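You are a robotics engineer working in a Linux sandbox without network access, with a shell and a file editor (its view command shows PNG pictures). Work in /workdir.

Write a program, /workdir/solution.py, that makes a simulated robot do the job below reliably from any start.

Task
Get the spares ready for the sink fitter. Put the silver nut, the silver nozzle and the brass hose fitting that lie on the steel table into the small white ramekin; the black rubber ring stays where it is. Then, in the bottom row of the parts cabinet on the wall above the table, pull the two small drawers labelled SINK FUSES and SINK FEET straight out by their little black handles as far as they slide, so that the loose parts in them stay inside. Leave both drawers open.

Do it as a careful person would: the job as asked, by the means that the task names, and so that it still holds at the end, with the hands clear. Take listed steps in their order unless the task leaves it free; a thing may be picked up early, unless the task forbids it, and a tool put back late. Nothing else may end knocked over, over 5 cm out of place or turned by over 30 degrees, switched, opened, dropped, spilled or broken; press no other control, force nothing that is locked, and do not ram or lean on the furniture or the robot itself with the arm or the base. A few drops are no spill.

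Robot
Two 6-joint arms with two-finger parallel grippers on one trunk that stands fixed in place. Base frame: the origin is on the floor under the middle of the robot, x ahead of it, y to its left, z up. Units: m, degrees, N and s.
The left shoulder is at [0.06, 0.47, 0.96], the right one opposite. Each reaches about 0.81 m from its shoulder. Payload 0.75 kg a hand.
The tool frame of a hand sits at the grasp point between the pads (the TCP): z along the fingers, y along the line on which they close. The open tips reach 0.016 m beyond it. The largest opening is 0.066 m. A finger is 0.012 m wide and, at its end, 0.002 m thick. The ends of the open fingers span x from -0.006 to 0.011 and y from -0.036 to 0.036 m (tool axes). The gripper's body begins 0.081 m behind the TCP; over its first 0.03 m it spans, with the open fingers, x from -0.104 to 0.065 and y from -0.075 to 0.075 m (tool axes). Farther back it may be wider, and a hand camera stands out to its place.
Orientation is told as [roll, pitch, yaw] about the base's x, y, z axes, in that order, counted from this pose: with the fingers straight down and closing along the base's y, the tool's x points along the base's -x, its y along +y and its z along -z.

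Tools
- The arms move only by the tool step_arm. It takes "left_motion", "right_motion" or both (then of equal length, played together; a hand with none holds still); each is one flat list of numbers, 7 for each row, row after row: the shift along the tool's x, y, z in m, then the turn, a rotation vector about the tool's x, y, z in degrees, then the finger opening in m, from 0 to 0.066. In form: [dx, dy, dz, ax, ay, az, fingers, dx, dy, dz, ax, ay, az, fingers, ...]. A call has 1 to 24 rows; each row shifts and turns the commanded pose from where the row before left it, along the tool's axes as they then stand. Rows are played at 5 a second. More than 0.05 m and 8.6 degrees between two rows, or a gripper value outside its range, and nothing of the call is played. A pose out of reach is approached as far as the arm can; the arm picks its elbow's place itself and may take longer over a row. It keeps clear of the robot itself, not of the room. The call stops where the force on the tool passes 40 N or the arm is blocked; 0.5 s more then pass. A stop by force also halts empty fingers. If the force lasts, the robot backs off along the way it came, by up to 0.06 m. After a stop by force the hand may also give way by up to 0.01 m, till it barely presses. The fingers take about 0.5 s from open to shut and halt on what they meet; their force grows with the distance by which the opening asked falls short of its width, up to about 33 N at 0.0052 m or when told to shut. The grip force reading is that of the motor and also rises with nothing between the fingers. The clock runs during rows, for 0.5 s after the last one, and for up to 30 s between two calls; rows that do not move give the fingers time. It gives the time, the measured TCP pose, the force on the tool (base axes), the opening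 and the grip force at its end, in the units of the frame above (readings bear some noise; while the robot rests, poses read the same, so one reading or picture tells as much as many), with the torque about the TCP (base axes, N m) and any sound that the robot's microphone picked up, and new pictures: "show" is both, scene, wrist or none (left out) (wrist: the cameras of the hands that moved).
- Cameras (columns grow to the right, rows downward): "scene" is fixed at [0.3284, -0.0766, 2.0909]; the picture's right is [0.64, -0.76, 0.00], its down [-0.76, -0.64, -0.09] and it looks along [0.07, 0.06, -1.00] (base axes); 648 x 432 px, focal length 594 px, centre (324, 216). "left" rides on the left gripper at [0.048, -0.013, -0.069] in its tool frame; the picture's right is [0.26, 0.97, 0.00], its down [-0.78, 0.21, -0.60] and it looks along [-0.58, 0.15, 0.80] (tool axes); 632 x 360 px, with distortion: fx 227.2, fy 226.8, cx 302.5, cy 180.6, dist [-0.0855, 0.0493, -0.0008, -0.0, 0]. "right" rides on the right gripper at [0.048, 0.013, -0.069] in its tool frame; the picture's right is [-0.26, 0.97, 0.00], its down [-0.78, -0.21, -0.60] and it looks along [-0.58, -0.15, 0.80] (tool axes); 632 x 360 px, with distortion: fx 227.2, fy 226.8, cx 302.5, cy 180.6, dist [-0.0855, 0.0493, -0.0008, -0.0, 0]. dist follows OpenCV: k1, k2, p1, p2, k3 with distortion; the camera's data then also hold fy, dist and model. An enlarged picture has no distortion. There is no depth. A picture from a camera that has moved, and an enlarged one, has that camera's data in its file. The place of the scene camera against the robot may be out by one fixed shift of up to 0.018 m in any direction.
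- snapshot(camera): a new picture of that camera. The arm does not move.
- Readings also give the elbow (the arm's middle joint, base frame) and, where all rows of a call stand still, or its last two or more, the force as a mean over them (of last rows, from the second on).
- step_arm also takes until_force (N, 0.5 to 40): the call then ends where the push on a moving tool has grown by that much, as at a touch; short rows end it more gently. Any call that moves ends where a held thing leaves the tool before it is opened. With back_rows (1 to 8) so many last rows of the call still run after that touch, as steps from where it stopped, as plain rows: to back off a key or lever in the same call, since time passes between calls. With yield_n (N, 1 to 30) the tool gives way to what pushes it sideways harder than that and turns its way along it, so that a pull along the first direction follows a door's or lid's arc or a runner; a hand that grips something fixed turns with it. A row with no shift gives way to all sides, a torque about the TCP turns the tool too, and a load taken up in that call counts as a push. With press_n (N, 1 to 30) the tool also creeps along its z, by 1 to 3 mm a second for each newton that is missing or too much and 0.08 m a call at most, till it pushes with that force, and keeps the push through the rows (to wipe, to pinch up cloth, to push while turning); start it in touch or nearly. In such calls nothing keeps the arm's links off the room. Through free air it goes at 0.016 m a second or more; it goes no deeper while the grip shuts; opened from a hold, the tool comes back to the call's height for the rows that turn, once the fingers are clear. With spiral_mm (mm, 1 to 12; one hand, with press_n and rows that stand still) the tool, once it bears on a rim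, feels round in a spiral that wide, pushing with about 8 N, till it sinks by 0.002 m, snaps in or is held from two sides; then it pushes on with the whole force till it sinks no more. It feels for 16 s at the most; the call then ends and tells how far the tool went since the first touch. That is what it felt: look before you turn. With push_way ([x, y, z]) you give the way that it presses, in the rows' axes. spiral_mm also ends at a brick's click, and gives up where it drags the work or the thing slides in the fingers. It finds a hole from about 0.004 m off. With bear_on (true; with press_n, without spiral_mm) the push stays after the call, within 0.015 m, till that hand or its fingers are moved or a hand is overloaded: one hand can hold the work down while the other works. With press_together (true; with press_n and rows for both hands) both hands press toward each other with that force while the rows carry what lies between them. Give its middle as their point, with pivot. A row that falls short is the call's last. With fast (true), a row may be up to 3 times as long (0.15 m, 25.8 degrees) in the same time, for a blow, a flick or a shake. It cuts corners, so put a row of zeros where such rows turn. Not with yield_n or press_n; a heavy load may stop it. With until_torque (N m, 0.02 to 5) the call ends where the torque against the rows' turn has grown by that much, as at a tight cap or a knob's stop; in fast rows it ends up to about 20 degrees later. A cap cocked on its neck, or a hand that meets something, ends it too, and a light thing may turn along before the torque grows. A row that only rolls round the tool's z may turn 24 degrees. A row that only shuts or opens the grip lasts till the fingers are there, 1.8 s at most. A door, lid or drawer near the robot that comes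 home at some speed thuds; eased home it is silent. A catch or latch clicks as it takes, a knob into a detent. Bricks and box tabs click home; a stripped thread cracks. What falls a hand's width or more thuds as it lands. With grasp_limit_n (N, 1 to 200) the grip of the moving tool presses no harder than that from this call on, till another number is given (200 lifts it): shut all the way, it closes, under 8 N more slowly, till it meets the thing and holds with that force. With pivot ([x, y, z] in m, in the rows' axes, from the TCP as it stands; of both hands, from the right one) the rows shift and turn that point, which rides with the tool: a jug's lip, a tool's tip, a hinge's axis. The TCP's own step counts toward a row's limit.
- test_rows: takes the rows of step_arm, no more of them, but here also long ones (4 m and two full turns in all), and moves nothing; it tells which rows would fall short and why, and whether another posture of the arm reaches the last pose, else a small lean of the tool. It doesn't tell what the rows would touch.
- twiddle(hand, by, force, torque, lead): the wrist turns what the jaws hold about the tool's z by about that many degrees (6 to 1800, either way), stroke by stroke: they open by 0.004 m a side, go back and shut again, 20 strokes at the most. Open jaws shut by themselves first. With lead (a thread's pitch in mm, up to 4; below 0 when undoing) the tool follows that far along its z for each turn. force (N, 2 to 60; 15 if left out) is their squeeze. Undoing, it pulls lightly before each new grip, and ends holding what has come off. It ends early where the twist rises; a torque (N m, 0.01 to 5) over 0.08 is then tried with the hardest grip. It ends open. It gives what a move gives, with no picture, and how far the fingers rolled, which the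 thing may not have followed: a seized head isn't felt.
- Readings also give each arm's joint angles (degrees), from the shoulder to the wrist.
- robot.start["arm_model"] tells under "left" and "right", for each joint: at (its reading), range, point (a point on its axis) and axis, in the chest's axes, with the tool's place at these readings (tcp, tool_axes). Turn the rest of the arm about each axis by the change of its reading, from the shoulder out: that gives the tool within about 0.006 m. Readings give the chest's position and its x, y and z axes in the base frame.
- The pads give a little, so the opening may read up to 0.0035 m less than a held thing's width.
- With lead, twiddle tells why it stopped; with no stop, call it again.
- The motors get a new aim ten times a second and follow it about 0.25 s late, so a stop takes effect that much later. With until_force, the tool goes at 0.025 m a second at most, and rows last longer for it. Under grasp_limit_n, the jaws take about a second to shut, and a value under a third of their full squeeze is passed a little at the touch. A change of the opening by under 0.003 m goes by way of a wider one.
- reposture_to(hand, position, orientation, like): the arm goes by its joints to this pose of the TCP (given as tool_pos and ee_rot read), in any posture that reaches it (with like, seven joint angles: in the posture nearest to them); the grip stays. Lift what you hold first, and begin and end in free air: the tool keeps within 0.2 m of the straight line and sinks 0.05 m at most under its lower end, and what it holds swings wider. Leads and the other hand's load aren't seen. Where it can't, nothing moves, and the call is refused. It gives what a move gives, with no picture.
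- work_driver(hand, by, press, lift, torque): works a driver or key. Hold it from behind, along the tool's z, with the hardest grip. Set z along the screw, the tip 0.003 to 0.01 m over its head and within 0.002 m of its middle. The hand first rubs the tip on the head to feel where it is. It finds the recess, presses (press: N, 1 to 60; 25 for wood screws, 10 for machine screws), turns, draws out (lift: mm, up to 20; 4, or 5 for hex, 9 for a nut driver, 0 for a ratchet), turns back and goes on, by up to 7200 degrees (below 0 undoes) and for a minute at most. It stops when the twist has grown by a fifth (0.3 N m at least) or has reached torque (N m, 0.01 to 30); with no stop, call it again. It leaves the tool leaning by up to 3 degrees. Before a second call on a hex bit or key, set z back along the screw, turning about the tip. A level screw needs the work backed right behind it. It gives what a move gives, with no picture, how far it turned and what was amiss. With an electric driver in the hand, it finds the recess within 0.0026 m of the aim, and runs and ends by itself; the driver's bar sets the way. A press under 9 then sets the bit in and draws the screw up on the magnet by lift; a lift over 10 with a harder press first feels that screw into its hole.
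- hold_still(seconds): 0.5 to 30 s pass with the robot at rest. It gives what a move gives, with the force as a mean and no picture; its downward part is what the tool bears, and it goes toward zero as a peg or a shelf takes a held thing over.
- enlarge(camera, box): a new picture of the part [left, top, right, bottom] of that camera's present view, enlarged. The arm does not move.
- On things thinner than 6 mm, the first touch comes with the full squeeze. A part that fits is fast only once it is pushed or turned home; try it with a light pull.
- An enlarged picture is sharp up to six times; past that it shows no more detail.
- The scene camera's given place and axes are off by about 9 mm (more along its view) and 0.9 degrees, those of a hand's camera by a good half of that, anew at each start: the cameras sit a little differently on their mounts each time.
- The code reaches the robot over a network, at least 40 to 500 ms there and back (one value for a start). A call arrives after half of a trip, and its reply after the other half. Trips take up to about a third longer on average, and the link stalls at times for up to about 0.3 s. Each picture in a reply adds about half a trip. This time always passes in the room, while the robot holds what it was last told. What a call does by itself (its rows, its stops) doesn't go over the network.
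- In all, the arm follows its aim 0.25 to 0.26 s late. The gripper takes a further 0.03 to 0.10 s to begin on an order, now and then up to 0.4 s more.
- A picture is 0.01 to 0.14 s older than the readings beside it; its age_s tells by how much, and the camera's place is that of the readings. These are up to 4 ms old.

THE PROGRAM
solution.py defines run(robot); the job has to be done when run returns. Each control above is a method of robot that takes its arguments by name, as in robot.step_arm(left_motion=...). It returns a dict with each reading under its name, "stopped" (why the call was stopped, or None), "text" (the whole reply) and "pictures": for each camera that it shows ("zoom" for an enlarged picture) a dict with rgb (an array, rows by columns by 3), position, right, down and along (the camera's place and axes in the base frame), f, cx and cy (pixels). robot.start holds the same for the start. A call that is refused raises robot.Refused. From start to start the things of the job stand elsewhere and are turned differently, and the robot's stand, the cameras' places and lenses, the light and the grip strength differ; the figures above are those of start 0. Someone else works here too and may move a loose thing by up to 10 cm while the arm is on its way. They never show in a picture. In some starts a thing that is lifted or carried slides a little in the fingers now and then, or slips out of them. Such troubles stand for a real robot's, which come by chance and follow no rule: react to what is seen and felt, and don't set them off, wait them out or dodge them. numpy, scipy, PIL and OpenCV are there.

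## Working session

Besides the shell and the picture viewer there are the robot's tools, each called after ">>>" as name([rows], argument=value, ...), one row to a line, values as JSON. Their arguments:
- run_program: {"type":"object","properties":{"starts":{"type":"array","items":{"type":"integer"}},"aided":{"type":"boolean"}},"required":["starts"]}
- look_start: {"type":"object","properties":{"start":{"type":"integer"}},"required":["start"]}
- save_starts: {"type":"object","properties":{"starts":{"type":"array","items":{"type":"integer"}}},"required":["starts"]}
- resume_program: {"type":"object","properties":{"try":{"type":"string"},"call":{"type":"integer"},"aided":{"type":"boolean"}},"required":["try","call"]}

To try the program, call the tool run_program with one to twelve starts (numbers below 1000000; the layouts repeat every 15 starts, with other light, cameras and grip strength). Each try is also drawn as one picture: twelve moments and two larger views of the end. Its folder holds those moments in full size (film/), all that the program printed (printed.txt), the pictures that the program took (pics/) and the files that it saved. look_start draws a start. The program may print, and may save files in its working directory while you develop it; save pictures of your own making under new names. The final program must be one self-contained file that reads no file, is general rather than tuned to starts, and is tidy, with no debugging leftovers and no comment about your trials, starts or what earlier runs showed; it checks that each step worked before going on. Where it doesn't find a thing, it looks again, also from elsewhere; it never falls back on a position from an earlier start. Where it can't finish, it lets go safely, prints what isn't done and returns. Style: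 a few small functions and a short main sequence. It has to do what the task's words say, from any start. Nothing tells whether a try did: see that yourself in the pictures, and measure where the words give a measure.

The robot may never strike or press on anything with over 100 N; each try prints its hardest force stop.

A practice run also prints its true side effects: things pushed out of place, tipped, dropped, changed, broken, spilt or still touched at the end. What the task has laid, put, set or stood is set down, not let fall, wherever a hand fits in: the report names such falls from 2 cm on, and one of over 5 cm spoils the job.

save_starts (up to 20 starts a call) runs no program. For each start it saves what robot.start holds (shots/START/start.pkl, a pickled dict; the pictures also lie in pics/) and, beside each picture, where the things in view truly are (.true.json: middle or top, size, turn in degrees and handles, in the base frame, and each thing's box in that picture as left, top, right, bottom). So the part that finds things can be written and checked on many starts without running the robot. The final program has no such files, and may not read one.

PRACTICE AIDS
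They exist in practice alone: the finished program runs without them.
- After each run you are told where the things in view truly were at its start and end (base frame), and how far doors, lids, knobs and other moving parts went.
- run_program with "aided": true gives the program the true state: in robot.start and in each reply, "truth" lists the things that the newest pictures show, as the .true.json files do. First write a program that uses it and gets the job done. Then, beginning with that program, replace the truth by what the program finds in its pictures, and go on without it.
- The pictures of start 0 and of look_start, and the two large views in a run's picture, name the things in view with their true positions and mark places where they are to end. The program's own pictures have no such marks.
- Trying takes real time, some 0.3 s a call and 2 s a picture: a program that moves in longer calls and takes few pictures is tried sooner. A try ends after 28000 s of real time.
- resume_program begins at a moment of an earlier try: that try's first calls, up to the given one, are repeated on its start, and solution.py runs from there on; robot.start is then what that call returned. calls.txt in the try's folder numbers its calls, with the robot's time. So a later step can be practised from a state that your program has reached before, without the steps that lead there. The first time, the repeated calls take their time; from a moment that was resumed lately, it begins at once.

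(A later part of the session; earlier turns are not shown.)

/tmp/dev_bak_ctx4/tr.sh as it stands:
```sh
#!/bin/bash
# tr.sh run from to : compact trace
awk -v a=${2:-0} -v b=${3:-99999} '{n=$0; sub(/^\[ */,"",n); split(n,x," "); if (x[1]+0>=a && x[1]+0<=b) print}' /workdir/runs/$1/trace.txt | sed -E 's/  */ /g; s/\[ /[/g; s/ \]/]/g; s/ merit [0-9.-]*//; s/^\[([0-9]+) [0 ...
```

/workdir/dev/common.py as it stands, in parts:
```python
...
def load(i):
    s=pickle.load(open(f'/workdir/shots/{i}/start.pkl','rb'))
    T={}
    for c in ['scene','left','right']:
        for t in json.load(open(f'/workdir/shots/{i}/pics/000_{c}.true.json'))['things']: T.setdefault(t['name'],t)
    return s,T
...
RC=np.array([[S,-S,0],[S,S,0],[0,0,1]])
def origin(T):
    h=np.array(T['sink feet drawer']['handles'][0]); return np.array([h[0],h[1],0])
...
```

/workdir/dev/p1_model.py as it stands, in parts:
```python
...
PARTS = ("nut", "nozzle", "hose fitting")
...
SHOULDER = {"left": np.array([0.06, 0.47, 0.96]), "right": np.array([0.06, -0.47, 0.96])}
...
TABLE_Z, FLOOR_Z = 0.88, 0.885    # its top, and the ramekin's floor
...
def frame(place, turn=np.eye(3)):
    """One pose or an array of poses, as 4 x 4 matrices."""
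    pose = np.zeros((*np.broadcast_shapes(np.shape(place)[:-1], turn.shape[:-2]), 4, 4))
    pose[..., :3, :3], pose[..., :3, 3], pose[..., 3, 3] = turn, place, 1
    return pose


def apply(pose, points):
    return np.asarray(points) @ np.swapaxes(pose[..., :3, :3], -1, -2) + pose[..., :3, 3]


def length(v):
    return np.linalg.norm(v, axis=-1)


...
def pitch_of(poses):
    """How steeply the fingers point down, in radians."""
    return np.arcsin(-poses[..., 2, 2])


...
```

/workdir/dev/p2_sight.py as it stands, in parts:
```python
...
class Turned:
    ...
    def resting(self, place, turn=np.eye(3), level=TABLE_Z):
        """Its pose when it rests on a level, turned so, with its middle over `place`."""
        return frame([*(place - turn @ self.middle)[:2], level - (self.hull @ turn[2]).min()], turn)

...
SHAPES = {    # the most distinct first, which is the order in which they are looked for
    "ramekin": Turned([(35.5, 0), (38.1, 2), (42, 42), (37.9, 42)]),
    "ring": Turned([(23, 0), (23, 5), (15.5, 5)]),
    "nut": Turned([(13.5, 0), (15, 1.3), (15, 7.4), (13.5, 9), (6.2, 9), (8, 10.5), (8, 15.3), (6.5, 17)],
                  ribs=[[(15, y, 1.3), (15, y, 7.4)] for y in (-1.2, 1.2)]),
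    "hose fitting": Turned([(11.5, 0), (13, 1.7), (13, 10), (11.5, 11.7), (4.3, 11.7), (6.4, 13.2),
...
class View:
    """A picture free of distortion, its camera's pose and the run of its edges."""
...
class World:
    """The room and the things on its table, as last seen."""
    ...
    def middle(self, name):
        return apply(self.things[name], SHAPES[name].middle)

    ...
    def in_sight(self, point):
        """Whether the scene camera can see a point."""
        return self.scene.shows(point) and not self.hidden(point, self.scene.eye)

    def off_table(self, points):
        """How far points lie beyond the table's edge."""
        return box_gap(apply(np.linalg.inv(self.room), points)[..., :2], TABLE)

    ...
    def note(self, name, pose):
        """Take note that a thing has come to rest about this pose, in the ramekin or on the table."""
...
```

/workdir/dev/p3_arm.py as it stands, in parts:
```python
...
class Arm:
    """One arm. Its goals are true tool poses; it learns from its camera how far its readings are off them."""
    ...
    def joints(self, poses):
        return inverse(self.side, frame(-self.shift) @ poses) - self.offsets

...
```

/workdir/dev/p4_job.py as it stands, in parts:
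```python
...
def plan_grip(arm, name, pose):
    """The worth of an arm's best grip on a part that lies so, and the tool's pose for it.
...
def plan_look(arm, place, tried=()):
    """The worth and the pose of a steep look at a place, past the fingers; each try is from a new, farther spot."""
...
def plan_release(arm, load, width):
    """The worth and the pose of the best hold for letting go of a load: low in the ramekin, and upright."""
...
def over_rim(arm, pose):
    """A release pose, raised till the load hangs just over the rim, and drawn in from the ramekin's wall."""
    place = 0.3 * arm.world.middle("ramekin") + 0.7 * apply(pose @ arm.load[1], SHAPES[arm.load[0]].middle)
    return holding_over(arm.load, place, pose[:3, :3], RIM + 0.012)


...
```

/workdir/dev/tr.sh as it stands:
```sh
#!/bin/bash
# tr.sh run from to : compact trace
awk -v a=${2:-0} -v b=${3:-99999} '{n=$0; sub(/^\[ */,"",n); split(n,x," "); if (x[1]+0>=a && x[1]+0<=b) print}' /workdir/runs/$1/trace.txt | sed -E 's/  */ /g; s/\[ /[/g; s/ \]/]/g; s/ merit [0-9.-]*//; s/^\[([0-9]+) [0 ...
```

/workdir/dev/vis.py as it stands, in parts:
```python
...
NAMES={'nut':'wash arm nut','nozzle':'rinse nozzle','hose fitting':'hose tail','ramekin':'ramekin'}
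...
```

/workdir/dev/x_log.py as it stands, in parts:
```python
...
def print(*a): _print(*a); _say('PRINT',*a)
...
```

>>> run_program(starts=[4,10,12,1,3,6,7,9], aided=true)

```text
start 4: the program ran to its end; ended at 350 s after 219 calls; force stops 0; side effects: none; picture: runs/034_start4/film.png
truly, at the start (base frame, m): wash arm nut middle [0.433, -0.065, 0.888], turned -118.0 degrees; ramekin middle [0.562, 0.056, 0.901], turned 39.0 degrees; rinse nozzle middle [0.527, -0.047, 0.892], turned -101.0 degrees; hose tail middle [0.658, -0.051, 0.899], turned -172.0 degrees; sink fuses drawer middle [0.653, -0.183, 1.223], slid to -0.0 (shut 0.0, open 0.13); sink feet drawer middle [0.579, -0.257, 1.223], slid to -0.0 (shut 0.0, open 0.13); can crusher ram middle [0.384, -0.483, 1.201], slid to 0.0 (shut 0.0, open 0.112); glass feet drawer middle [0.579, -0.257, 1.308], slid to 0.0 (shut 0.0, open 0.13); measuring jug middle [0.443, 0.655, 0.945], turned 45.0 degrees; glass fuses drawer middle [0.653, -0.183, 1.308], slid to -0.0 (shut 0.0, open 0.13); pot feet drawer middle [0.579, -0.257, 1.393], slid to -0.0 (shut 0.0, open 0.13); sponge middle [0.566, 0.594, 0.896]; sink tails drawer middle [0.728, -0.109, 1.223], slid to 0.0 (shut 0.0, open 0.13); pot fuses drawer middle [0.653, -0.183, 1.393], slid to -0.0 (shut 0.0, open 0.13); glass tails drawer middle [0.728, -0.109, 1.308], slid to 0.0 (shut 0.0, open 0.13)
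truly, at the end (base frame, m): wash arm nut middle [0.575, 0.049, 0.894], turned -93.0 degrees; ramekin middle [0.561, 0.056, 0.901], turned 39.0 degrees; rinse nozzle middle [0.56, 0.076, 0.898], turned -93.0 degrees; hose tail middle [0.546, 0.044, 0.905], turned -163.0 degrees; sink fuses drawer middle [0.653, -0.183, 1.223], slid to -0.0 (shut 0.0, open 0.13); sink feet drawer middle [0.579, -0.257, 1.223], slid to -0.0 (shut 0.0, open 0.13); can crusher ram middle [0.384, -0.483, 1.201], slid to 0.0 (shut 0.0, open 0.112)
truly, parts that move: sink fuses drawer slides from 0 (shut) to 130 (open) mm: -0 at the start, -0 to -0 on the way, -0 at the end; sink feet drawer slides from 0 (shut) to 130 (open) mm: -0 at the start, -0 to -0 on the way, -0 at the end; can crusher ram slides from 0 (shut) to 112 (open) mm: 0 at the start, 0 to 0 on the way, 0 at the end; glass feet drawer slides from 0 (shut) to 130 (open) mm: 0 at the start, 0 to 0 on the way, 0 at the end; glass fuses drawer slides from 0 (shut) to 130 (open) mm: -0 at the start, -0 to -0 on the way, -0 at the end; pot feet drawer slides from 0 (shut) to 130 (open) mm: -0 at the start, -0 to -0 on the way, -0 at the end; sink tails drawer slides from 0 (shut) to 130 (open) mm: 0 at the start, 0 to 0 on the way, 0 at the end; pot fuses drawer slides from 0 (shut) to 130 (open) mm: -0 at the start, -0 to -0 on the way, -0 at the end
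out of the right arm's reach
Not done: SINK FUSES is not fully open; SINK FEET is not fully open.

start 10: the program ran to its end; ended at 429 s after 275 calls; force stops 9, the hardest at 40 N; side effects: none; picture: runs/034_start10/film.png
truly, at the start (base frame, m): wash arm nut middle [0.437, 0.016, 0.888], turned 58.0 degrees; ramekin middle [0.554, 0.112, 0.901], turned -137.0 degrees; rinse nozzle middle [0.54, -0.003, 0.892], turned -13.0 degrees; hose tail middle [0.472, -0.059, 0.899], turned -166.0 degrees; sink fuses drawer middle [0.618, -0.148, 1.223], slid to -0.0 (shut 0.0, open 0.13); sink feet drawer middle [0.544, -0.222, 1.223], slid to -0.0 (shut 0.0, open 0.13); measuring jug middle [0.408, 0.691, 0.945], turned 45.0 degrees; sponge middle [0.53, 0.629, 0.896]; can crusher ram middle [0.349, -0.448, 1.201], slid to 0.0 (shut 0.0, open 0.112)
truly, at the end (base frame, m): wash arm nut middle [0.561, 0.095, 0.894], turned 59.0 degrees; ramekin middle [0.552, 0.11, 0.901], turned -141.0 degrees; rinse nozzle middle [0.535, 0.097, 0.902], turned -27.0 degrees; hose tail middle [0.545, 0.123, 0.905], turned -154.0 degrees; sink fuses drawer middle [0.618, -0.148, 1.223], slid to -0.0 (shut 0.0, open 0.13); sink feet drawer middle [0.544, -0.222, 1.223], slid to -0.0 (shut 0.0, open 0.13); can crusher ram middle [0.349, -0.448, 1.201], slid to 0.0 (shut 0.0, open 0.112)
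truly, parts that move: sink fuses drawer slides from 0 (shut) to 130 (open) mm: -0 at the start, -0 to -0 on the way, -0 at the end; sink feet drawer slides from 0 (shut) to 130 (open) mm: -0 at the start, -0 to -0 on the way, -0 at the end; can crusher ram slides from 0 (shut) to 112 (open) mm: 0 at the start, 0 to 0 on the way, 0 at the end; sink tails drawer slides from 0 (shut) to 130 (open) mm: 0 at the start, 0 to 0 on the way, 0 at the end; sink seals drawer slides from 0 (shut) to 130 (open) mm: 0 at the start, 0 to 0 on the way, 0 at the end; glass tails drawer slides from 0 (shut) to 130 (open) mm: 0 at the start, 0 to 0 on the way, 0 at the end; glass fuses drawer slides from 0 (shut) to 130 (open) mm: -0 at the start, -0 to -0 on the way, -0 at the end; sink nuts drawer slides from 0 (shut) to 130 (open) mm: -0 at the start, -0 to -0 on the way, -0 at the end
the ramekin is no longer where it was
the ramekin is no longer where it was
Not done: SINK FUSES is not fully open; SINK FEET is not fully open.

start 12: the program ran to its end; ended at 384 s after 275 calls; force stops 0; side effects: none; picture: runs/034_start12/film.png
truly, at the start (base frame, m): wash arm nut middle [0.461, -0.218, 0.888], turned 13.0 degrees; ramekin middle [0.485, 0.047, 0.901], turned -18.0 degrees; rinse nozzle middle [0.45, -0.1, 0.892], turned -170.0 degrees; hose tail middle [0.629, -0.122, 0.899], turned -136.0 degrees; sink fuses drawer middle [0.618, -0.148, 1.223], slid to -0.0 (shut 0.0, open 0.13); sink feet drawer middle [0.544, -0.222, 1.223], slid to -0.0 (shut 0.0, open 0.13); measuring jug middle [0.408, 0.691, 0.945], turned 45.0 degrees; sponge middle [0.53, 0.629, 0.896]; can crusher ram middle [0.349, -0.448, 1.201], slid to 0.0 (shut 0.0,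 open 0.112)
truly, at the end (base frame, m): wash arm nut middle [0.474, 0.039, 0.894], turned 24.0 degrees; ramekin middle [0.487, 0.044, 0.901], turned -18.0 degrees; rinse nozzle middle [0.496, 0.057, 0.898], turned -162.0 degrees; hose tail middle [0.503, 0.034, 0.905], turned -126.0 degrees; sink fuses drawer middle [0.618, -0.148, 1.223], slid to -0.0 (shut 0.0, open 0.13); sink feet drawer middle [0.544, -0.222, 1.223], slid to -0.0 (shut 0.0, open 0.13); can crusher ram middle [0.349, -0.448, 1.201], slid to 0.0 (shut 0.0, open 0.112)
truly, parts that move: sink fuses drawer slides from 0 (shut) to 130 (open) mm: -0 at the start, -0 to -0 on the way, -0 at the end; sink feet drawer slides from 0 (shut) to 130 (open) mm: -0 at the start, -0 to -0 on the way, -0 at the end; can crusher ram slides from 0 (shut) to 112 (open) mm: 0 at the start, 0 to 0 on the way, 0 at the end; sink tails drawer slides from 0 (shut) to 130 (open) mm: 0 at the start, 0 to 0 on the way, 0 at the end; glass fuses drawer slides from 0 (shut) to 130 (open) mm: -0 at the start, -0 to -0 on the way, -0 at the end; sink seals drawer slides from 0 (shut) to 130 (open) mm: 0 at the start, 0 to 0 on the way, 0 at the end; glass feet drawer slides from 0 (shut) to 130 (open) mm: 0 at the start, 0 to 0 on the way, 0 at the end; glass tails drawer slides from 0 (shut) to 130 (open) mm: 0 at the start, 0 to 0 on the way, 0 at the end
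the ramekin is no longer where it was
the ramekin is no longer where it was
Not done: SINK FUSES is not fully open; SINK FEET is not fully open.

start 1: the program ran to its end; ended at 226 s after 151 calls; force stops 0; side effects: none; picture: runs/034_start1/film.png
truly, at the start (base frame, m): wash arm nut middle [0.386, -0.024, 0.888], turned 113.0 degrees; ramekin middle [0.524, 0.064, 0.901], turned 97.0 degrees; rinse nozzle middle [0.46, -0.185, 0.892], turned -100.0 degrees; hose tail middle [0.544, -0.122, 0.899], turned 106.0 degrees; sink fuses drawer middle [0.618, -0.148, 1.223], slid to -0.0 (shut 0.0, open 0.13); sink feet drawer middle [0.544, -0.222, 1.223], slid to -0.0 (shut 0.0, open 0.13); measuring jug middle [0.408, 0.691, 0.945], turned 45.0 degrees; sponge middle [0.53, 0.629, 0.896]; can crusher ram middle [0.349, -0.448, 1.201], slid to 0.0 (shut 0.0, open 0.112)
truly, at the end (base frame, m): wash arm nut middle [0.531, 0.06, 0.894], turned 124.0 degrees; ramekin middle [0.519, 0.067, 0.901], turned 94.0 degrees; rinse nozzle middle [0.518, 0.088, 0.898], turned -67.0 degrees; hose tail middle [0.501, 0.072, 0.905], turned 119.0 degrees; sink fuses drawer middle [0.618, -0.148, 1.223], slid to -0.0 (shut 0.0, open 0.13); sink feet drawer middle [0.544, -0.222, 1.223], slid to -0.0 (shut 0.0, open 0.13); can crusher ram middle [0.349, -0.448, 1.201], slid to 0.0 (shut 0.0, open 0.112)
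truly, parts that move: sink fuses drawer slides from 0 (shut) to 130 (open) mm: -0 at the start, -0 to -0 on the way, -0 at the end; sink feet drawer slides from 0 (shut) to 130 (open) mm: -0 at the start, -0 to -0 on the way, -0 at the end; can crusher ram slides from 0 (shut) to 112 (open) mm: 0 at the start, 0 to 0 on the way, 0 at the end; sink tails drawer slides from 0 (shut) to 130 (open) mm: 0 at the start, 0 to 0 on the way, 0 at the end; glass fuses drawer slides from 0 (shut) to 130 (open) mm: -0 at the start, -0 to -0 on the way, -0 at the end; sink seals drawer slides from 0 (shut) to 130 (open) mm: 0 at the start, 0 to 0 on the way, 0 at the end; glass feet drawer slides from 0 (shut) to 130 (open) mm: 0 at the start, 0 to 0 on the way, 0 at the end; glass tails drawer slides from 0 (shut) to 130 (open) mm: 0 at the start, 0 to 0 on the way, 0 at the end
Not done: SINK FUSES is not fully open; SINK FEET is not fully open.

start 3: the program ran to its end; ended at 235 s after 182 calls; force stops 0; side effects: none; picture: runs/034_start3/film.png
truly, at the start (base frame, m): wash arm nut middle [0.467, 0.086, 0.888], turned 168.0 degrees; ramekin middle [0.573, 0.156, 0.901], turned 89.0 degrees; rinse nozzle middle [0.5, 0.039, 0.892], turned 34.0 degrees; hose tail middle [0.442, -0.062, 0.899], turned 152.0 degrees; sink fuses drawer middle [0.618, -0.148, 1.223], slid to -0.0 (shut 0.0, open 0.13); sink feet drawer middle [0.544, -0.222, 1.223], slid to -0.0 (shut 0.0, open 0.13); measuring jug middle [0.408, 0.691, 0.945], turned 45.0 degrees; sponge middle [0.53, 0.629, 0.896]
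truly, at the end (base frame, m): wash arm nut middle [0.587, 0.15, 0.894], turned -178.0 degrees; ramekin middle [0.573, 0.157, 0.901], turned 89.0 degrees; rinse nozzle middle [0.565, 0.175, 0.898], turned 16.0 degrees; hose tail middle [0.556, 0.151, 0.905], turned 174.0 degrees; sink fuses drawer middle [0.618, -0.148, 1.223], slid to -0.0 (shut 0.0, open 0.13); sink feet drawer middle [0.544, -0.222, 1.223], slid to -0.0 (shut 0.0, open 0.13)
truly, parts that move: sink fuses drawer slides from 0 (shut) to 130 (open) mm: -0 at the start, -0 to -0 on the way, -0 at the end; sink feet drawer slides from 0 (shut) to 130 (open) mm: -0 at the start, -0 to -0 on the way, -0 at the end; sink tails drawer slides from 0 (shut) to 130 (open) mm: 0 at the start, 0 to 0 on the way, 0 at the end; sink seals drawer slides from 0 (shut) to 130 (open) mm: 0 at the start, 0 to 0 on the way, 0 at the end; glass tails drawer slides from 0 (shut) to 130 (open) mm: 0 at the start, 0 to 0 on the way, 0 at the end; sink nuts drawer slides from 0 (shut) to 130 (open) mm: -0 at the start, -0 to -0 on the way, -0 at the end; glass fuses drawer slides from 0 (shut) to 130 (open) mm: -0 at the start, -0 to -0 on the way, -0 at the end; glass seals drawer slides from 0 (shut) to 130 (open) mm: 0 at the start, 0 to 0 on the way, 0 at the end
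Not done: SINK FUSES is not fully open; SINK FEET is not fully open.

start 6: the program ran to its end; ended at 287 s after 166 calls; force stops 0; side effects: none; picture: runs/034_start6/film.png
truly, at the start (base frame, m): wash arm nut middle [0.426, -0.12, 0.888], turned -110.0 degrees; ramekin middle [0.636, 0.015, 0.901], turned -51.0 degrees; rinse nozzle middle [0.519, 0.001, 0.892], turned -94.0 degrees; hose tail middle [0.495, -0.048, 0.899], turned 81.0 degrees; sink fuses drawer middle [0.689, -0.219, 1.223], slid to -0.0 (shut 0.0, open 0.13); sink feet drawer middle [0.615, -0.293, 1.223], slid to -0.0 (shut 0.0, open 0.13); can crusher ram middle [0.419, -0.518, 1.201], slid to 0.0 (shut 0.0, open 0.112); measuring jug middle [0.479, 0.62, 0.945], turned 45.0 degrees; can crusher lever middle [0.412, -0.511, 1.469], turned to 0.0 degrees (shut 0.0, open 100.0); glass feet drawer middle [0.615, -0.293, 1.308], slid to 0.0 (shut 0.0, open 0.13); sponge middle [0.601, 0.559, 0.896]; pot feet drawer middle [0.615, -0.293, 1.393], slid to -0.0 (shut 0.0, open 0.13)
truly, at the end (base frame, m): wash arm nut middle [0.638, 0.009, 0.894], turned -90.0 degrees; ramekin middle [0.633, 0.013, 0.901], turned -50.0 degrees; rinse nozzle middle [0.62, 0.028, 0.898], turned -99.0 degrees; hose tail middle [0.612, -0.001, 0.91], turned 88.0 degrees; sink fuses drawer middle [0.689, -0.219, 1.223], slid to -0.0 (shut 0.0, open 0.13); sink feet drawer middle [0.615, -0.293, 1.223], slid to -0.0 (shut 0.0, open 0.13); can crusher ram middle [0.419, -0.518, 1.201], slid to 0.0 (shut 0.0, open 0.112)
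truly, parts that move: sink fuses drawer slides from 0 (shut) to 130 (open) mm: -0 at the start, -0 to -0 on the way, -0 at the end; sink feet drawer slides from 0 (shut) to 130 (open) mm: -0 at the start, -0 to -0 on the way, -0 at the end; can crusher ram slides from 0 (shut) to 112 (open) mm: 0 at the start, 0 to 0 on the way, 0 at the end; can crusher lever turns from 0 (shut) to 100 (open) degrees: 0 at the start, 0 to 0 on the way, 0 at the end; glass feet drawer slides from 0 (shut) to 130 (open) mm: 0 at the start, 0 to 0 on the way, 0 at the end; pot feet drawer slides from 0 (shut) to 130 (open) mm: -0 at the start, -0 to -0 on the way, -0 at the end; sink seals drawer slides from 0 (shut) to 130 (open) mm: 0 at the start, 0 to 0 on the way, 0 at the end; sink tails drawer slides from 0 (shut) to 130 (open) mm: 0 at the start, 0 to 0 on the way, 0 at the end
Not done: SINK FUSES is not fully open; SINK FEET is not fully open.

start 7: the program ran to its end; ended at 326 s after 216 calls; force stops 0; side effects: none; picture: runs/034_start7/film.png
truly, at the start (base frame, m): wash arm nut middle [0.532, 0.076, 0.888], turned 160.0 degrees; ramekin middle [0.669, 0.139, 0.901], turned -44.0 degrees; rinse nozzle middle [0.465, -0.03, 0.892], turned -114.0 degrees; hose tail middle [0.646, -0.046, 0.899], turned 56.0 degrees; sink fuses drawer middle [0.618, -0.148, 1.223], slid to -0.0 (shut 0.0, open 0.13); sink feet drawer middle [0.544, -0.222, 1.223], slid to -0.0 (shut 0.0, open 0.13); measuring jug middle [0.408, 0.691, 0.945], turned 45.0 degrees; sponge middle [0.53, 0.629, 0.896]; can crusher ram middle [0.349, -0.448, 1.201], slid to 0.0 (shut 0.0, open 0.112)
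truly, at the end (base frame, m): wash arm nut middle [0.683, 0.136, 0.894], turned 171.0 degrees; ramekin middle [0.67, 0.142, 0.901], turned -47.0 degrees; rinse nozzle middle [0.661, 0.161, 0.898], turned -92.0 degrees; hose tail middle [0.656, 0.133, 0.908], turned 75.0 degrees; sink fuses drawer middle [0.618, -0.148, 1.223], slid to -0.0 (shut 0.0, open 0.13); sink feet drawer middle [0.544, -0.222, 1.223], slid to -0.0 (shut 0.0, open 0.13); can crusher ram middle [0.349, -0.448, 1.201], slid to 0.0 (shut 0.0, open 0.112)
truly, parts that move: sink fuses drawer slides from 0 (shut) to 130 (open) mm: -0 at the start, -0 to -0 on the way, -0 at the end; sink feet drawer slides from 0 (shut) to 130 (open) mm: -0 at the start, -0 to -0 on the way, -0 at the end; can crusher ram slides from 0 (shut) to 112 (open) mm: 0 at the start, 0 to 0 on the way, 0 at the end; sink nuts drawer slides from 0 (shut) to 130 (open) mm: -0 at the start, -0 to -0 on the way, -0 at the end; sink seals drawer slides from 0 (shut) to 130 (open) mm: 0 at the start, 0 to 0 on the way, 0 at the end; sink nozzles drawer slides from 0 (shut) to 130 (open) mm: 0 at the start, 0 to 0 on the way, 0 at the end; sink tails drawer slides from 0 (shut) to 130 (open) mm: 0 at the start, 0 to 0 on the way, 0 at the end; glass nuts drawer slides from 0 (shut) to 130 (open) mm: -0 at the start, -0 to -0 on the way, -0 at the end
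Not done: SINK FUSES is not fully open; SINK FEET is not fully open.

start 9: the program ran to its end; ended at 252 s after 169 calls; force stops 0; side effects: none; picture: runs/034_start9/film.png
truly, at the start (base frame, m): wash arm nut middle [0.508, -0.057, 0.888], turned 20.0 degrees; ramekin middle [0.643, 0.072, 0.901], turned -101.0 degrees; rinse nozzle middle [0.579, -0.039, 0.892], turned -123.0 degrees; hose tail middle [0.615, -0.088, 0.899], turned 115.0 degrees; sink fuses drawer middle [0.689, -0.219, 1.223], slid to -0.0 (shut 0.0, open 0.13); sink feet drawer middle [0.615, -0.293, 1.223], slid to -0.0 (shut 0.0, open 0.13); can crusher ram middle [0.419, -0.518, 1.201], slid to 0.0 (shut 0.0, open 0.112); measuring jug middle [0.479, 0.62, 0.945], turned 45.0 degrees; glass feet drawer middle [0.615, -0.293, 1.308], slid to 0.0 (shut 0.0, open 0.13); sponge middle [0.601, 0.559, 0.896]; pot feet drawer middle [0.615, -0.293, 1.393], slid to -0.0 (shut 0.0, open 0.13)
truly, at the end (base frame, m): wash arm nut middle [0.51, -0.056, 0.888], turned 21.0 degrees; ramekin middle [0.738, 0.042, 0.901], turned -99.0 degrees; rinse nozzle middle [0.579, -0.039, 0.892], turned -123.0 degrees; hose tail middle [0.615, -0.088, 0.899], turned 115.0 degrees; sink fuses drawer middle [0.689, -0.219, 1.223], slid to -0.0 (shut 0.0, open 0.13); sink feet drawer middle [0.615, -0.293, 1.223], slid to -0.0 (shut 0.0, open 0.13); can crusher ram middle [0.419, -0.518, 1.201], slid to 0.0 (shut 0.0, open 0.112)
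truly, parts that move: sink fuses drawer slides from 0 (shut) to 130 (open) mm: -0 at the start, -0 to -0 on the way, -0 at the end; sink feet drawer slides from 0 (shut) to 130 (open) mm: -0 at the start, -0 to -0 on the way, -0 at the end; can crusher ram slides from 0 (shut) to 112 (open) mm: 0 at the start, 0 to 0 on the way, 0 at the end; glass feet drawer slides from 0 (shut) to 130 (open) mm: 0 at the start, 0 to 0 on the way, 0 at the end; pot feet drawer slides from 0 (shut) to 130 (open) mm: -0 at the start, -0 to -0 on the way, -0 at the end; sink seals drawer slides from 0 (shut) to 130 (open) mm: 0 at the start, 0 to 0 on the way, 0 at the end; sink tails drawer slides from 0 (shut) to 130 (open) mm: 0 at the start, 0 to 0 on the way, 0 at the end; sink nuts drawer slides from 0 (shut) to 130 (open) mm: -0 at the start, -0 to -0 on the way, -0 at the end
the left arm can't reach into the ramekin
the nozzle or the ramekin is out of reach
the hose fitting or the ramekin is out of reach
the nut or the ramekin is out of reach
the nozzle or the ramekin is out of reach
the hose fitting or the ramekin is out of reach
the nut or the ramekin is out of reach
the nozzle or the ramekin is out of reach
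the hose fitting or the ramekin is out of reach
the nut or the ramekin is out of reach
the nozzle or the ramekin is out of reach
the hose fitting or the ramekin is out of reach
the nut or the ramekin is out of reach
the nozzle or the ramekin is out of reach
the hose fitting or the ramekin is out of reach
Not done: the nut is not in the ramekin; the nozzle is not in the ramekin; the hose fitting is not in the ramekin; SINK FUSES is not fully open; SINK FEET is not fully open.
```

```bash
cd /workdir/dev; ./tr.sh 034_start9 14 80 | cut -c1-200
```

```text
14 travel left at [607.3 144.8 987.6] pitch 60 q [-34 52 35 10 64 -21] miss [2.2 1.5 -6.2] lead [1.4 -0.5 4.7] F [-25.2, 16.5, -6.5] w 0.0092 bend 34
15 find#3 ramekin r40 score 0.77 shift [3.4 11 -3.3] tilt 3.0
15 spot True offsets [-1.2 -0.1 -0.1 1.9 -0.6 0.8] shift [-2.4 -4.7 -0.1]
15 == take_hold left ['nut']
16 fingers 0.0460 moved [-0.2 -0.5 1.2] lead [0.7 -0.1 4.5] F [-17.5, 11.0, -3.9] w 0.0465 bend 34
17 TRUTH MOVED ramekin [95 -30 0] tilt 0
17 travel left at [511.3 22.1 975.1] pitch 60 q [-44 50 41 1 59 -7] miss [-0.2 0 -5.7] lead [-3.2 -0.8 26.5] F [23.7, -21.0, 2.9] w 0.0465 bend 41
18 find#4 nut r20 score 0.64 shift [-3.2 0.7 0.6] tilt 0.7
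18 spot True offsets [-0.8 -0.1 -0.1 2.1 -0.8 0.9] shift [-3.3 -8.3 -0.6]
19 travel left at [477.4 -25.8 952.9] pitch 45 q [-48 45 62 -3 30 1] miss [-0 1.3 1.4] lead [-3.5 -1.4 26.5] F [17.4, -17.0, -1.2] w 0.0465 bend 62
19 settle None calls 0 miss [-0 1.3 1.4] deg 0.2 lead [-3.5 -1.4 26.5] F [17.4, -17.0, -1.2] w 0.0465 bend 62
20 pause moved [-0.1 -0 0.1]
21 track#5 nut r16 score 0.61 shift [4.9 1.4 0.2] tilt 0.5
22 settle None calls 1 miss [-2.8 -0.9 0.7] deg 0.6 lead [1.5 -1 5.7] F [-16.7, 17.0, -0.5] w 0.0465 bend 54
23 pause moved [1.3 -0.7 1.7]
24 track#6 nut r8 score 0.54 shift [0.1 -0.3 0.1] tilt 0.4
27 settle None calls 3 miss [0.6 -0.2 -0.6] deg 0.6 lead [-2.1 -3.4 31] F [20.8, -22.1, -2.4] w 0.0465 bend 47
28 pause moved [-0.1 0.1 -0.3]
29 track#7 nut r4 score 0.48 shift [-0.1 -0.3 0.1] tilt 0.3
33 settle None calls 4 miss [1.2 -0.8 3.1] deg 0.8 lead [-1.3 0.2 -0.2] F [4.3, -4.8, 6.5] w 0.0465 bend 47
34 pause moved [0.2 0.5 -0.8]
35 track#8 nut r4 score 0.45 shift [0.2 -0.3 -0.2] tilt 0.2
39 settle None calls 4 miss [-0 -0.3 -1.3] deg 0.6 lead [-2.9 -3 3.2] F [7.3, -6.7, 5.4] w 0.0465 bend 47
40 pause moved [-0.3 0.5 -0.7]
41 track#9 nut r4 score 0.49 shift [-0.1 0.2 -0.2] tilt 0.4
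43 settle None calls 2 miss [-0.3 -0.4 0.7] deg 0.6 lead [1.3 -2.3 19.9] F [-11.6, 12.4, -4.5] w 0.0465 bend 47
44 pause moved [0.1 -0 0.4]
45 track#10 nut r4 score 0.42 shift [-1.3 0.7 0.7] tilt 0.7
46 fingers 0.0230 moved [-1.5 -0.7 1.2] lead [-0 -2.8 20.2] F [5.4, -5.5, 0.1] w 0.0233 bend 47
48 fingers 0.0000 moved [0.2 -0 -0.5] lead [-0.9 -1 0.5] F [1.9, -4.3, 6.2] w 0.0145 bend 47
48 picked offsets [-1.2 0 -0.2 3.1 -1 -0.4] shift [-5.3 -7.1 -0.9]
53 TRUTH MOVED hose tail [129 -32 329] tilt 0
53 TRUTH MOVED drain seal [-6 -234 329] tilt 0
54 TRUTH MOVED hose tail [-129 32 -329] tilt 0
54 TRUTH MOVED drain seal [6 234 -329] tilt 0
55 survey#11 cpu 1s rame 0.58 e[-9 -6]
56 == put_in_ramekin left []
57 travel left at [505.6 -60.1 957.9] pitch 45 q [-48 55 42 -4 39 1] miss [1.8 1 2.3] lead [-3.3 -1.6 33.2] F [22.6, -23.5, -0.2] w 0.0145 bend 42
57 == set_down left []
61 lower miss [0.4 -1 3.7] lead [-1 -2.6 15.8] F [-4.0, 3.3, -2.0] w 0.0145 bend 47
61 LETGO nut believed [-220.1 -97.5] gap -5 tilt 1 true [-228 -98] gap -5 tilt 0
62 fingers 0.0235 moved [-0.4 0.2 -0.3] lead [-0.6 -2.8 16.1] F [-3.5, 5.8, -2.1] w 0.0236 bend 47
63 PRINT the left arm can't reach into the ramekin
64 travel left at [151.7 209.2 1057.2] pitch 74 q [-70 -16 107 0 74 -0] miss [-3.7 0.1 7.2] lead [-1.8 2.5 4.3] F [5.0, -11.1, 5.6] w 0.0236 bend 107
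71 survey#12 cpu 7s rame 0.58 e[-7 -6]; ring 0.67; nut 0.50 e[0 -5]; hose 0.56 e[-8 -4]; nozz 0.57 e[-6 -4]
71 PRINT the nozzle or the ramekin is out of reach
78 survey#13 cpu 6s rame 0.58 e[-7 -6]; ring 0.66; nut 0.50 e[-0 -5]; hose 0.56 e[-8 -4]; nozz 0.57 e[-7 -4]
78 PRINT the hose fitting or the ramekin is out of reach
```

```bash
cd /workdir/dev; ./tr.sh 034_start10 | grep -B2 -A1 -E "STOP" | cut -c1-230 | head -60
```

```text
238 pause moved [0.2 -0 0]
239 track#55 ramekin r10 score 0.58 shift [0.3 -0.3 0.5] tilt 0.7
240 STOP stopped in row 5 (right hand): the force on the tool passed its limit at 40 N (the readings are from after the stop); the commanded pose is now the measured one | 
242 lower miss [-0.1 1.5 28.7] lead [0.5 -0.2 21.9] F [-4.7, -3.5, -7.9] w 0.0124 bend 33
--
246 load#57 nozzle r10 score 0.51 shift [0.2 0.1 -0] tilt 5.3
246 release plan fall 18 slot [-14.5 -10.5] held [21.3 -0.3 24.2] at [538.8 91.9 934.8] pitch 30 q [52 62 40 -31 22 42]
247 STOP stopped in row 4 (right hand): the force on the tool passed its limit at 40 N (the readings are from after the stop); the commanded pose is now the measured one | 
247 travel right at [543.6 95.5 966.3] pitch 30 q [52 63 34 -23 27 33] miss [2.5 0.4 -4.2] lead [0 0 0] F [-17.6, -17.8, -4.3] w 0.0124 bend 27
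248 STOP stopped in row 4 (right hand): the force on the tool passed its limit at 40 N (the readings are from after the stop); the commanded pose is now the measured one | 
248 settle None calls 1 miss [2.3 0.2 -4.7] deg 10.1 lead [0 0 0] F [-16.6, -19.3, -3.6] w 0.0124 bend 27
249 pause moved [0.1 0.1 0.3]
250 track#58 ramekin r10 score 0.57 shift [-0.5 -0 0.4] tilt 0.1
251 STOP stopped in row 5 (right hand): the force on the tool passed its limit at 40 N (the readings are from after the stop); the commanded pose is now the measured one | 
252 STOP stopped in row 5 (right hand): the force on the tool passed its limit at 40 N (the readings are from after the stop); the commanded pose is now the measured one | 
253 lower miss [4.1 6 25.8] lead [0.7 -0.3 8.3] F [-11.9, -14.1, -6.7] w 0.0124 bend 28
254 release plan fall 18 slot [-14.5 -10.5] held [21.3 -0.3 24.2] at [538.8 91.9 934.8] pitch 30 q [52 62 40 -31 22 42]
255 STOP stopped in row 4 (right hand): the force on the tool passed its limit at 40 N (the readings are from after the stop); the commanded pose is now the measured one | 
255 travel right at [543.6 95.5 966.3] pitch 30 q [52 62 34 -24 27 33] miss [3.6 3.3 -2.2] lead [0 0 0] F [-7.2, -6.9, -2.7] w 0.0124 bend 25
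--
257 load#60 nozzle r10 score 0.46 shift [-0.2 -0.1 0.2] tilt 5.3
257 release plan fall 17 slot [-15.2 -11.2] held [21.3 -0.5 24.1] at [540.9 92.2 934.2] pitch 35 q [49 64 35 3 27 2]
258 STOP stopped in row 4 (right hand): the force on the tool passed its limit at 40 N (the readings are from after the stop); the commanded pose is now the measured one | 
258 travel right at [545.7 95.8 966.1] pitch 35 q [49 65 27 3 34 2] miss [1 -0.2 0.6] lead [0 0 0] F [-20.0, -23.8, -4.5] w 0.0124 bend 26
--
259 pause moved [-1.2 1.2 1.9]
260 track#61 ramekin r10 score 0.60 shift [-0.3 -0.1 -0.6] tilt 0.1
261 STOP stopped in row 6 (right hand): the force on the tool passed its limit at 40 N (the readings are from after the stop); the commanded pose is now the measured one | 
262 STOP stopped in row 6 (right hand): the force on the tool passed its limit at 40 N (the readings are from after the stop); the commanded pose is now the measured one | 
265 lower miss [-0.2 -0.4 -0.3] lead [-0.6 0 9] F [7.3, 8.0, -1.7] w 0.0124 bend 35
```

```bash
cd /workdir/dev; cat t_moved.py; ./tr.sh 034_start10 | grep -E "==|FAULT|PRINT|release plan|survey|spot|track.*ramekin r12|find.*ramekin" | cut -c1-170 | sed -n 1,70p
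```

```text
import sys; sys.path.insert(0,'/workdir/dev')
from vis import *
rng=np.random.default_rng(1); sh=SHAPES['ramekin']; g=GRAIN['ramekin']; R={}
for e in list(entries('02[789]_*','track ramekin'))[::2]:
    v=view_of(e)
    for d in (0.006,0.011,0.02,0.03,0.05,0.075):
        a=rng.uniform(0,6.3); guess=frame([d*np.cos(a),d*np.sin(a),0])@e['fit']
        f=v.fit(sh,guess,np.diag([.012,.012,.012,*np.radians([3,3,13])]),g,3*g,20000,20,toll=.04)
        R.setdefault(d,[]).append((f.score,length(apply(f.pose,sh.middle)-apply(e['fit'],sh.middle))))
for d,r in R.items():
    r=np.array(r); ok=r[:,0]>0.4
    print(d,'n',len(r),'accepted',ok.sum(),'errors',np.sort(1000*r[ok,1]).round()[-6:],'top scores of bad',np.sort(r[r[:,1]>0.006,0])[-5:].round(2))
0 ## FAULT ['nodrawers', None]
12 survey#2 cpu 7s rame 0.61 e[8 -0]; ring 0.70; nut 0.57 e[11 0]; hose 0.43 e[7 0]; nozz 0.56 e[10 -0]
15 find#3 ramekin r40 score 0.71 shift [-10.7 3.7 -1.9] tilt 1.5
15 spot True offsets [0.3 0.1 -0.2 -0.1 -1.2 0.1] shift [4.5 -1 -0.6]
15 == take_hold left ['nut']
18 spot True offsets [0 -0 -0.2 -0.2 -0.7 0] shift [7.2 1.1 1]
38 survey#8 cpu 1s rame 0.52 e[7 -0]
38 ## FAULT ['ramekin2', 'nut', [0.04, -0.05]]
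39 == put_in_ramekin left []
39 release plan fall 1 slot [18.8 -10.1] held [14.3 0 24.1] at [615.3 56 918.8] pitch 45 q [-38 57 47 2 32 -3]
41 track#9 ramekin r12 score 0.11 shift [-7.4 -9.6 4] tilt 0.7
43 find#10 ramekin r20 score 0.08 shift [-24 -17.3 20.3] tilt 9.8
44 find#11 ramekin r60 score 0.39 NONE shift [-9.1 58.4 -21] tilt 14.1
44 spot False offsets [0.2 0.1 -0.2 -0.8 -0.6 1.7] shift [8.1 4.6 0.4]
45 == set_down left []
51 PRINT the ramekin is no longer where it was
59 survey#12 cpu 6s rame 0.61 e[8 -0]; ring 0.70; nut 0.56 e[12 1]; hose 0.43 e[9 0]; nozz 0.56 e[8 -0]
62 find#13 ramekin r20 score 0.73 shift [1.6 3.5 0.4] tilt 0.4
62 spot True offsets [0.1 -0 -0.1 -0.9 -0.7 1.8] shift [7.6 2.2 -0.1]
62 == take_hold left ['nozzle']
65 spot True offsets [0.1 -0.2 -0 -1.2 -0.4 2.7] shift [6.7 3.2 -0.6]
81 ## FAULT ['ramekin', 'nozzle', [0.05, -0.06]]
88 survey#19 cpu 1s | MISSING ['ramekin']
89 == put_in_ramekin left []
89 release plan fall 1 slot [16.9 -12.6] held [17.9 0 23.8] at [625.3 41.8 916.5] pitch 45 q [-38 62 37 2 36 -4]
91 track#20 ramekin r12 score 0.17 shift [5.1 4 4] tilt 0.4
93 find#21 ramekin r20 score 0.21 shift [12.7 16.9 25.4] tilt 6.6
94 find#22 ramekin r60 score 0.24 shift [31.8 1.9 11.4] tilt 9.6
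94 spot False offsets [-0 -0 0.2 -1.1 -0.8 2.7] shift [7.3 5.1 1.6]
95 == set_down left []
101 PRINT the ramekin is no longer where it was
109 survey#23 cpu 7s rame 0.61 e[8 -0]; ring 0.71; nut 0.56 e[12 1]; hose 0.43 e[7 0]; nozz 0.54 e[7 -0]
112 find#24 ramekin r20 score 0.74 shift [-0.5 1.5 0.3] tilt 0.6
112 spot True offsets [-0 -0.1 0.2 -1.2 -0.9 2.8] shift [7.9 4 1.3]
112 == take_hold left ['hose fitting']
115 spot True offsets [-0 -0.1 0.2 -1.2 -0.8 2.9] shift [8 5 1.6]
126 ## FAULT ['ramekin', 'hose fitting', [-0.015, 0.01]]
133 survey#29 cpu 1s rame 0.64 e[8 0]
134 == put_in_ramekin left []
134 release plan fall 1 slot [-9.3 12.9] held [25.4 -0 31.4] at [555.3 123.4 927.2] pitch 55 q [-36 42 67 2 37 -4]
136 track#30 ramekin r12 score 0.56 shift [0.2 0.9 0.4] tilt 0.1
137 release plan fall 1 slot [-9.2 13.2] held [25.8 0.6 30.9] at [555.6 122.9 927.2] pitch 55 q [-36 42 67 2 37 -4]
153 survey#33 cpu 11s rame 0.62 e[9 0]; ring 0.70; nut 0.56 e[11 1]; hose 0.45 IN e[14 2]; nozz 0.53 e[6 -0]
156 find#34 ramekin r20 score 0.70 shift [-0.5 0.4 -0.2] tilt 0.6
156 spot True offsets [-0.2 -0.1 0.4 -1.3 -1 2.9] shift [10.1 6.2 1.6]
156 == take_hold left ['nut']
159 spot True offsets [-0.1 -0.1 0.4 -1.3 -1 3] shift [12.5 6.5 2.4]
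184 survey#40 cpu 1s rame 0.54 e[6 -1]
185 == put_in_ramekin left []
185 release plan fall 4 slot [12.4 -12.6] held [13.2 -0 24.4] at [576 98.2 918] pitch 65 q [-34 56 41 -9 61 22]
187 track#41 ramekin r12 score 0.47 shift [3.1 -0.8 -0.3] tilt 0.3
188 release plan fall 7 slot [8.4 -16.2] held [13.5 0.4 25.3] at [571.9 94.5 921.1] pitch 65 q [-36 55 42 -3 59 8]
204 survey#44 cpu 12s rame 0.62 e[8 -0]; ring 0.71; nut 0.42 IN e[13 1]; hose 0.46 IN e[10 0]; nozz 0.53 e[7 -0]
207 find#45 ramekin r40 score 0.61 shift [-1 -4.5 6.7] tilt 5.8
207 spot True offsets [0.9 0.1 -0.1 -4.4 -0.3 -1.1] shift [0.4 7 -0.1]
207 == take_hold right ['nozzle']
211 spot True offsets [0.5 0.1 -0 -3.2 -0.4 -2.2] shift [-1.5 7.8 0.3]
232 survey#52 cpu 1s rame 0.62 e[8 -0]
233 == put_in_ramekin right []
233 release plan fall 17 slot [-15.3 -11.2] held [21.3 0 24] at [541.3 91.9 934.2] pitch 35 q [49 64 35 3 27 3]
235 track#53 ramekin r12 score 0.62 shift [-0.2 -0 0.3] tilt 0.2
236 release plan fall 17 slot [-15.5 -11.1] held [21.4 -0.2 23.9] at [541 92.2 934.2] pitch 35 q [49 64 35 3 27 3]
243 release plan fall 17 slot [-15.5 -11.1] held [21.4 -0.2 23.9] at [541 92.2 934.2] pitch 35 q [49 64 35 3 27 3]
245 track#56 ramekin r12 score 0.59 shift [0.1 0.2 -0.5] tilt 0.3
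246 release plan fall 18 slot [-14.5 -10.5] held [21.3 -0.3 24.2] at [538.8 91.9 934.8] pitch 30 q [52 62 40 -31 22 42]
254 release plan fall 18 slot [-14.5 -10.5] held [21.3 -0.3 24.2] at [538.8 91.9 934.8] pitch 30 q [52 62 40 -31 22 42]
256 track#59 ramekin r12 score 0.64 shift [0.4 0.1 0.2] tilt 0.8
257 release plan fall 17 slot [-15.2 -11.2] held [21.3 -0.5 24.1] at [540.9 92.2 934.2] pitch 35 q [49 64 35 3 27 2]
275 survey#62 cpu 84s rame 0.62 e[8 -1]; ring 0.70; nut 0.38 IN e[16 2]; hose 0.46 IN e[7 -0] | MISSING ['nozzle']
275 PRINT Not done: SINK FUSES is not fully open; SINK FEET is not fully open.
```

```bash
cd /workdir/dev; cat > t_far.py <<'E'
# planning only: the ramekin (or a part) is moved by someone; can the job still be planned?
import sys; sys.path.insert(0,'/workdir/dev')
from vis import *
def setup(n):
    s0,T=load(n)
    class R: start=s0
    World.find_room=lambda w:None
    w=World(R); w.room=frame(origin(T),RC); w.correction=np.eye(4); w.scene=View(s0['pictures']['scene'])
    for k,m in NAMES.items(): w.things[k]=SHAPES[k].resting(np.array(T[m]['centre']))
    return w,[Arm(s,w) for s in ('right','left')]
def cases(thing,dists,step=45,layouts=range(15)):
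    for n in layouts:
        for d in dists:
            for a in range(0,360,step):
                w,arms=setup(n); shift=d*np.array([np.cos(np.radians(a+7*n)),np.sin(np.radians(a+7*n)),0])
                w.things[thing]=frame(shift)@w.things[thing]; p=w.middle(thing); r=SHAPES[thing].radius
                if w.off_table(p)>-r-0.005 or any(length((p-w.middle(k))[:2])<r+SHAPES[k].radius+0.01 for k in w.things if k!=thing): continue
                yield n,a,d,w,arms,min(length((p-SHOULDER[s])[:2]) for s in SHOULDER)
def plan(w,arms):
    out=[]
    for name in PARTS:
        pose=w.things[name]; grips={a:plan_grip(a,name,pose) for a in arms}
        loads={a:(name,np.linalg.inv(grips[a][1])@pose) for a in arms}
        rel={a:plan_release(a,loads[a],0.014) for a in arms}; relay=max(r[0] for r in rel.values())-2
        worths={a:grips[a][0]+max(rel[a][0],relay) for a in arms}; other,arm=sorted(arms,key=worths.get)
        if worths[arm]==-np.inf: out.append(f"{name[:3]}:NONE({'grip' if max(g[0] for g in grips.values())==-np.inf else 'release'})"); continue
        t=arm if rel[arm][0]>relay else other; P=rel[t][1]; t.load=loads[t]
        fall=apply(P@loads[t][1],SHAPES[name].hull)[:,2].min()-FLOOR_Z; bends=np.degrees(t.joints(np.array([P,over_rim(t,P)]))[:,2]); t.load=None
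        look=plan_look(t,w.middle('ramekin'))[0]>-np.inf and plan_look(arm,w.middle(name))[0]>-np.inf
        out.append(f"{name[:3]}:{arm.side[0]}{'>'+t.side[0] if t is not arm else ''} g{np.degrees(pitch_of(grips[arm][1])):.0f}/b{np.degrees(arm.joints(grips[arm][1])[2]):.0f} p{np.degrees(pitch_of(P)):.0f} f{fall*1000:.0f} b{bends.min():.0f}{'' if look else ' NOLOOK'}")
        w.note(name,P@loads[t][1])
    return out
if __name__=='__main__':
    thing=sys.argv[1]; least=float(sys.argv[2]); far=[]
    for n,a,d,w,arms,r in cases(thing,(0.1,),int(sys.argv[3])):
        far.append(r)
        if r>least: print(n,a,f"r{r*1000:.0f} u,n {(1000*apply(np.linalg.inv(w.room),w.middle(thing))[:2]).round()}",'' if w.in_sight(w.middle(thing)) else 'HIDDEN',' | '.join(plan(w,arms)),flush=True)
    print(len(far),np.percentile(far,[50,75,90,95,100]).round(3))
E
export OMP_NUM_THREADS=1 OPENBLAS_NUM_THREADS=1; time python3 t_far.py ramekin 0.74 30
```

```text
0 0 r761 u,n [321.  -4.]  nut:l g40/b65 p25 f17 b28 | noz:l g45/b87 p30 f17 b35 | hos:l g35/b34 p25 f9 b36
0 300 r749 u,n [224. -30.]  nut:r g50/b103 p25 f13 b36 | noz:l g45/b87 p30 f17 b28 | hos:r g45/b84 p35 f8 b32
0 330 r778 u,n [276. -30.]  nut:NONE(release) | noz:NONE(release) | hos:NONE(release)
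2 30 r802 u,n [ 266. -100.]  nut:NONE(release) | noz:NONE(release) | hos:NONE(release)
2 60 r781 u,n [254. -50.]  nut:NONE(release) | noz:NONE(release) | hos:NONE(release)
2 90 r740 u,n [218. -13.]  nut:r g50/b103 p30 f11 b34 | noz:l g45/b82 p35 f15 b33 | hos:r g50/b92 p35 f7 b38
5 0 r764 u,n [336.  -3.]  nut:l g40/b73 p25 f17 b26 | noz:l g35/b45 p30 f18 b33 | hos:l g40/b64 p25 f9 b34
5 270 r754 u,n [220. -84.]  nut:r g50/b109 p25 f13 b32 | noz:r g40/b71 p35 f16 b32 | hos:r g45/b92 p30 f8 b25
5 300 r804 u,n [272. -80.]  nut:NONE(release) | noz:NONE(release) | hos:NONE(release)
5 330 r804 u,n [314. -50.]  nut:NONE(release) | noz:NONE(release) | hos:NONE(release)
6 0 r757 u,n [333. 103.]  nut:l g40/b53 p25 f17 b31 | noz:l g40/b67 p30 f18 b37 | hos:l g40/b59 p30 f9 b32
6 270 r763 u,n [227.   8.]  nut:r g50/b100 p25 f15 b27 | noz:r g50/b55 p30 f17 b36 | hos:r g45/b77 p30 f8 b29
6 300 r810 u,n [278.  19.]  nut:NONE(release) | noz:NONE(release) | hos:NONE(release)
6 330 r802 u,n [317.  54.]  nut:NONE(release) | noz:NONE(release) | hos:NONE(release)
7 240 r770 u,n [300. -18.]  nut:NONE(release) | noz:NONE(release) | hos:NONE(release)
7 270 r791 u,n [351. -28.]  nut:NONE(release) | noz:NONE(release) | hos:NONE(release)
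7 300 r789 u,n [400. -11.]  nut:NONE(release) | noz:NONE(release) | hos:NONE(release)
7 330 r764 u,n [434.  28.]  nut:l g45/b76 p25 f16 b27 | noz:l g40/b71 p30 f17 b32 | hos:r>l g35/b46 p25 f11 b34
8 300 r742 u,n [210. -74.]  nut:r g45/b85 p30 f12 b33 | noz:r g45/b55 p35 f17 b38 | hos:r g45/b90 p35 f8 b33
8 330 r763 u,n [239. -31.]  nut:r g45/b85 p25 f16 b27 | noz:l g45/b79 p30 f17 b30 | hos:r g45/b90 p30 f7 b34
9 240 r785 u,n [257.  46.]  nut:r g45/b77 p25 f30 b28 | noz:NONE(release) | hos:NONE(release)
9 270 r805 u,n [309.  48.]  nut:NONE(release) | noz:NONE(release) | hos:NONE(release)
9 300 r788 u,n [352.  77.]  nut:NONE(release) | noz:NONE(release) | hos:NONE(release)
9 330 r750 u,n [376. 123.]  nut:l g40/b54 p25 f15 b34 | noz:l g35/b44 p35 f17 b34 | hos:r>l g40/b60 p25 f11 b42
11 0 r750 u,n [293.  52.]  nut:l g35/b37 p25 f16 b34 | noz:l g45/b50 p35 f15 b35 | hos:l g40/b78 p25 f8 b34
11 240 r762 u,n [ 211. -101.]  nut:r g50/b103 p25 f15 b29 | noz:r g40/b67 p30 f18 b37 | hos:r g40/b60 p25 f8 b31
11 270 r805 u,n [261. -86.]  nut:NONE(release) | noz:NONE(release) | hos:NONE(release)
11 300 r831 u,n [296. -48.]  nut:NONE(release) | noz:NONE(release) | hos:NONE(release)
11 330 r801 u,n [308.   2.]  nut:NONE(release) | noz:NONE(release) | hos:NONE(release)
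13 210 r743 u,n [ 189. -107.]  nut:r g55/b107 p30 f10 b32 | noz:r g40/b67 p35 f16 b37 | hos:r g40/b77 p35 f9 b31
13 240 r792 u,n [ 241. -106.]  nut:NONE(release) | noz:NONE(release) | hos:NONE(release)
13 270 r827 u,n [285. -79.]  nut:NONE(release) | noz:NONE(release) | hos:NONE(release)
13 300 r837 u,n [311. -34.]  nut:NONE(release) | noz:NONE(release) | hos:NONE(release)
13 330 r786 u,n [310.  18.]  nut:NONE(release) | noz:NONE(release) | hos:NONE(release)
14 240 r746 u,n [221. -33.]  nut:r g50/b106 p25 f14 b37 | noz:r g50/b88 p35 f16 b34 | hos:l g40/b74 p30 f7 b27
14 270 r747 u,n [262.  -1.]  nut:l g40/b40 p25 f15 b36 | noz:l g35/b39 p35 f17 b36 | hos:l g40/b74 p30 f9 b36
103 [0.704 0.759 0.799 0.805 0.837]
real	2m7.785s
user	2m7.336s
sys	0m0.222s
```

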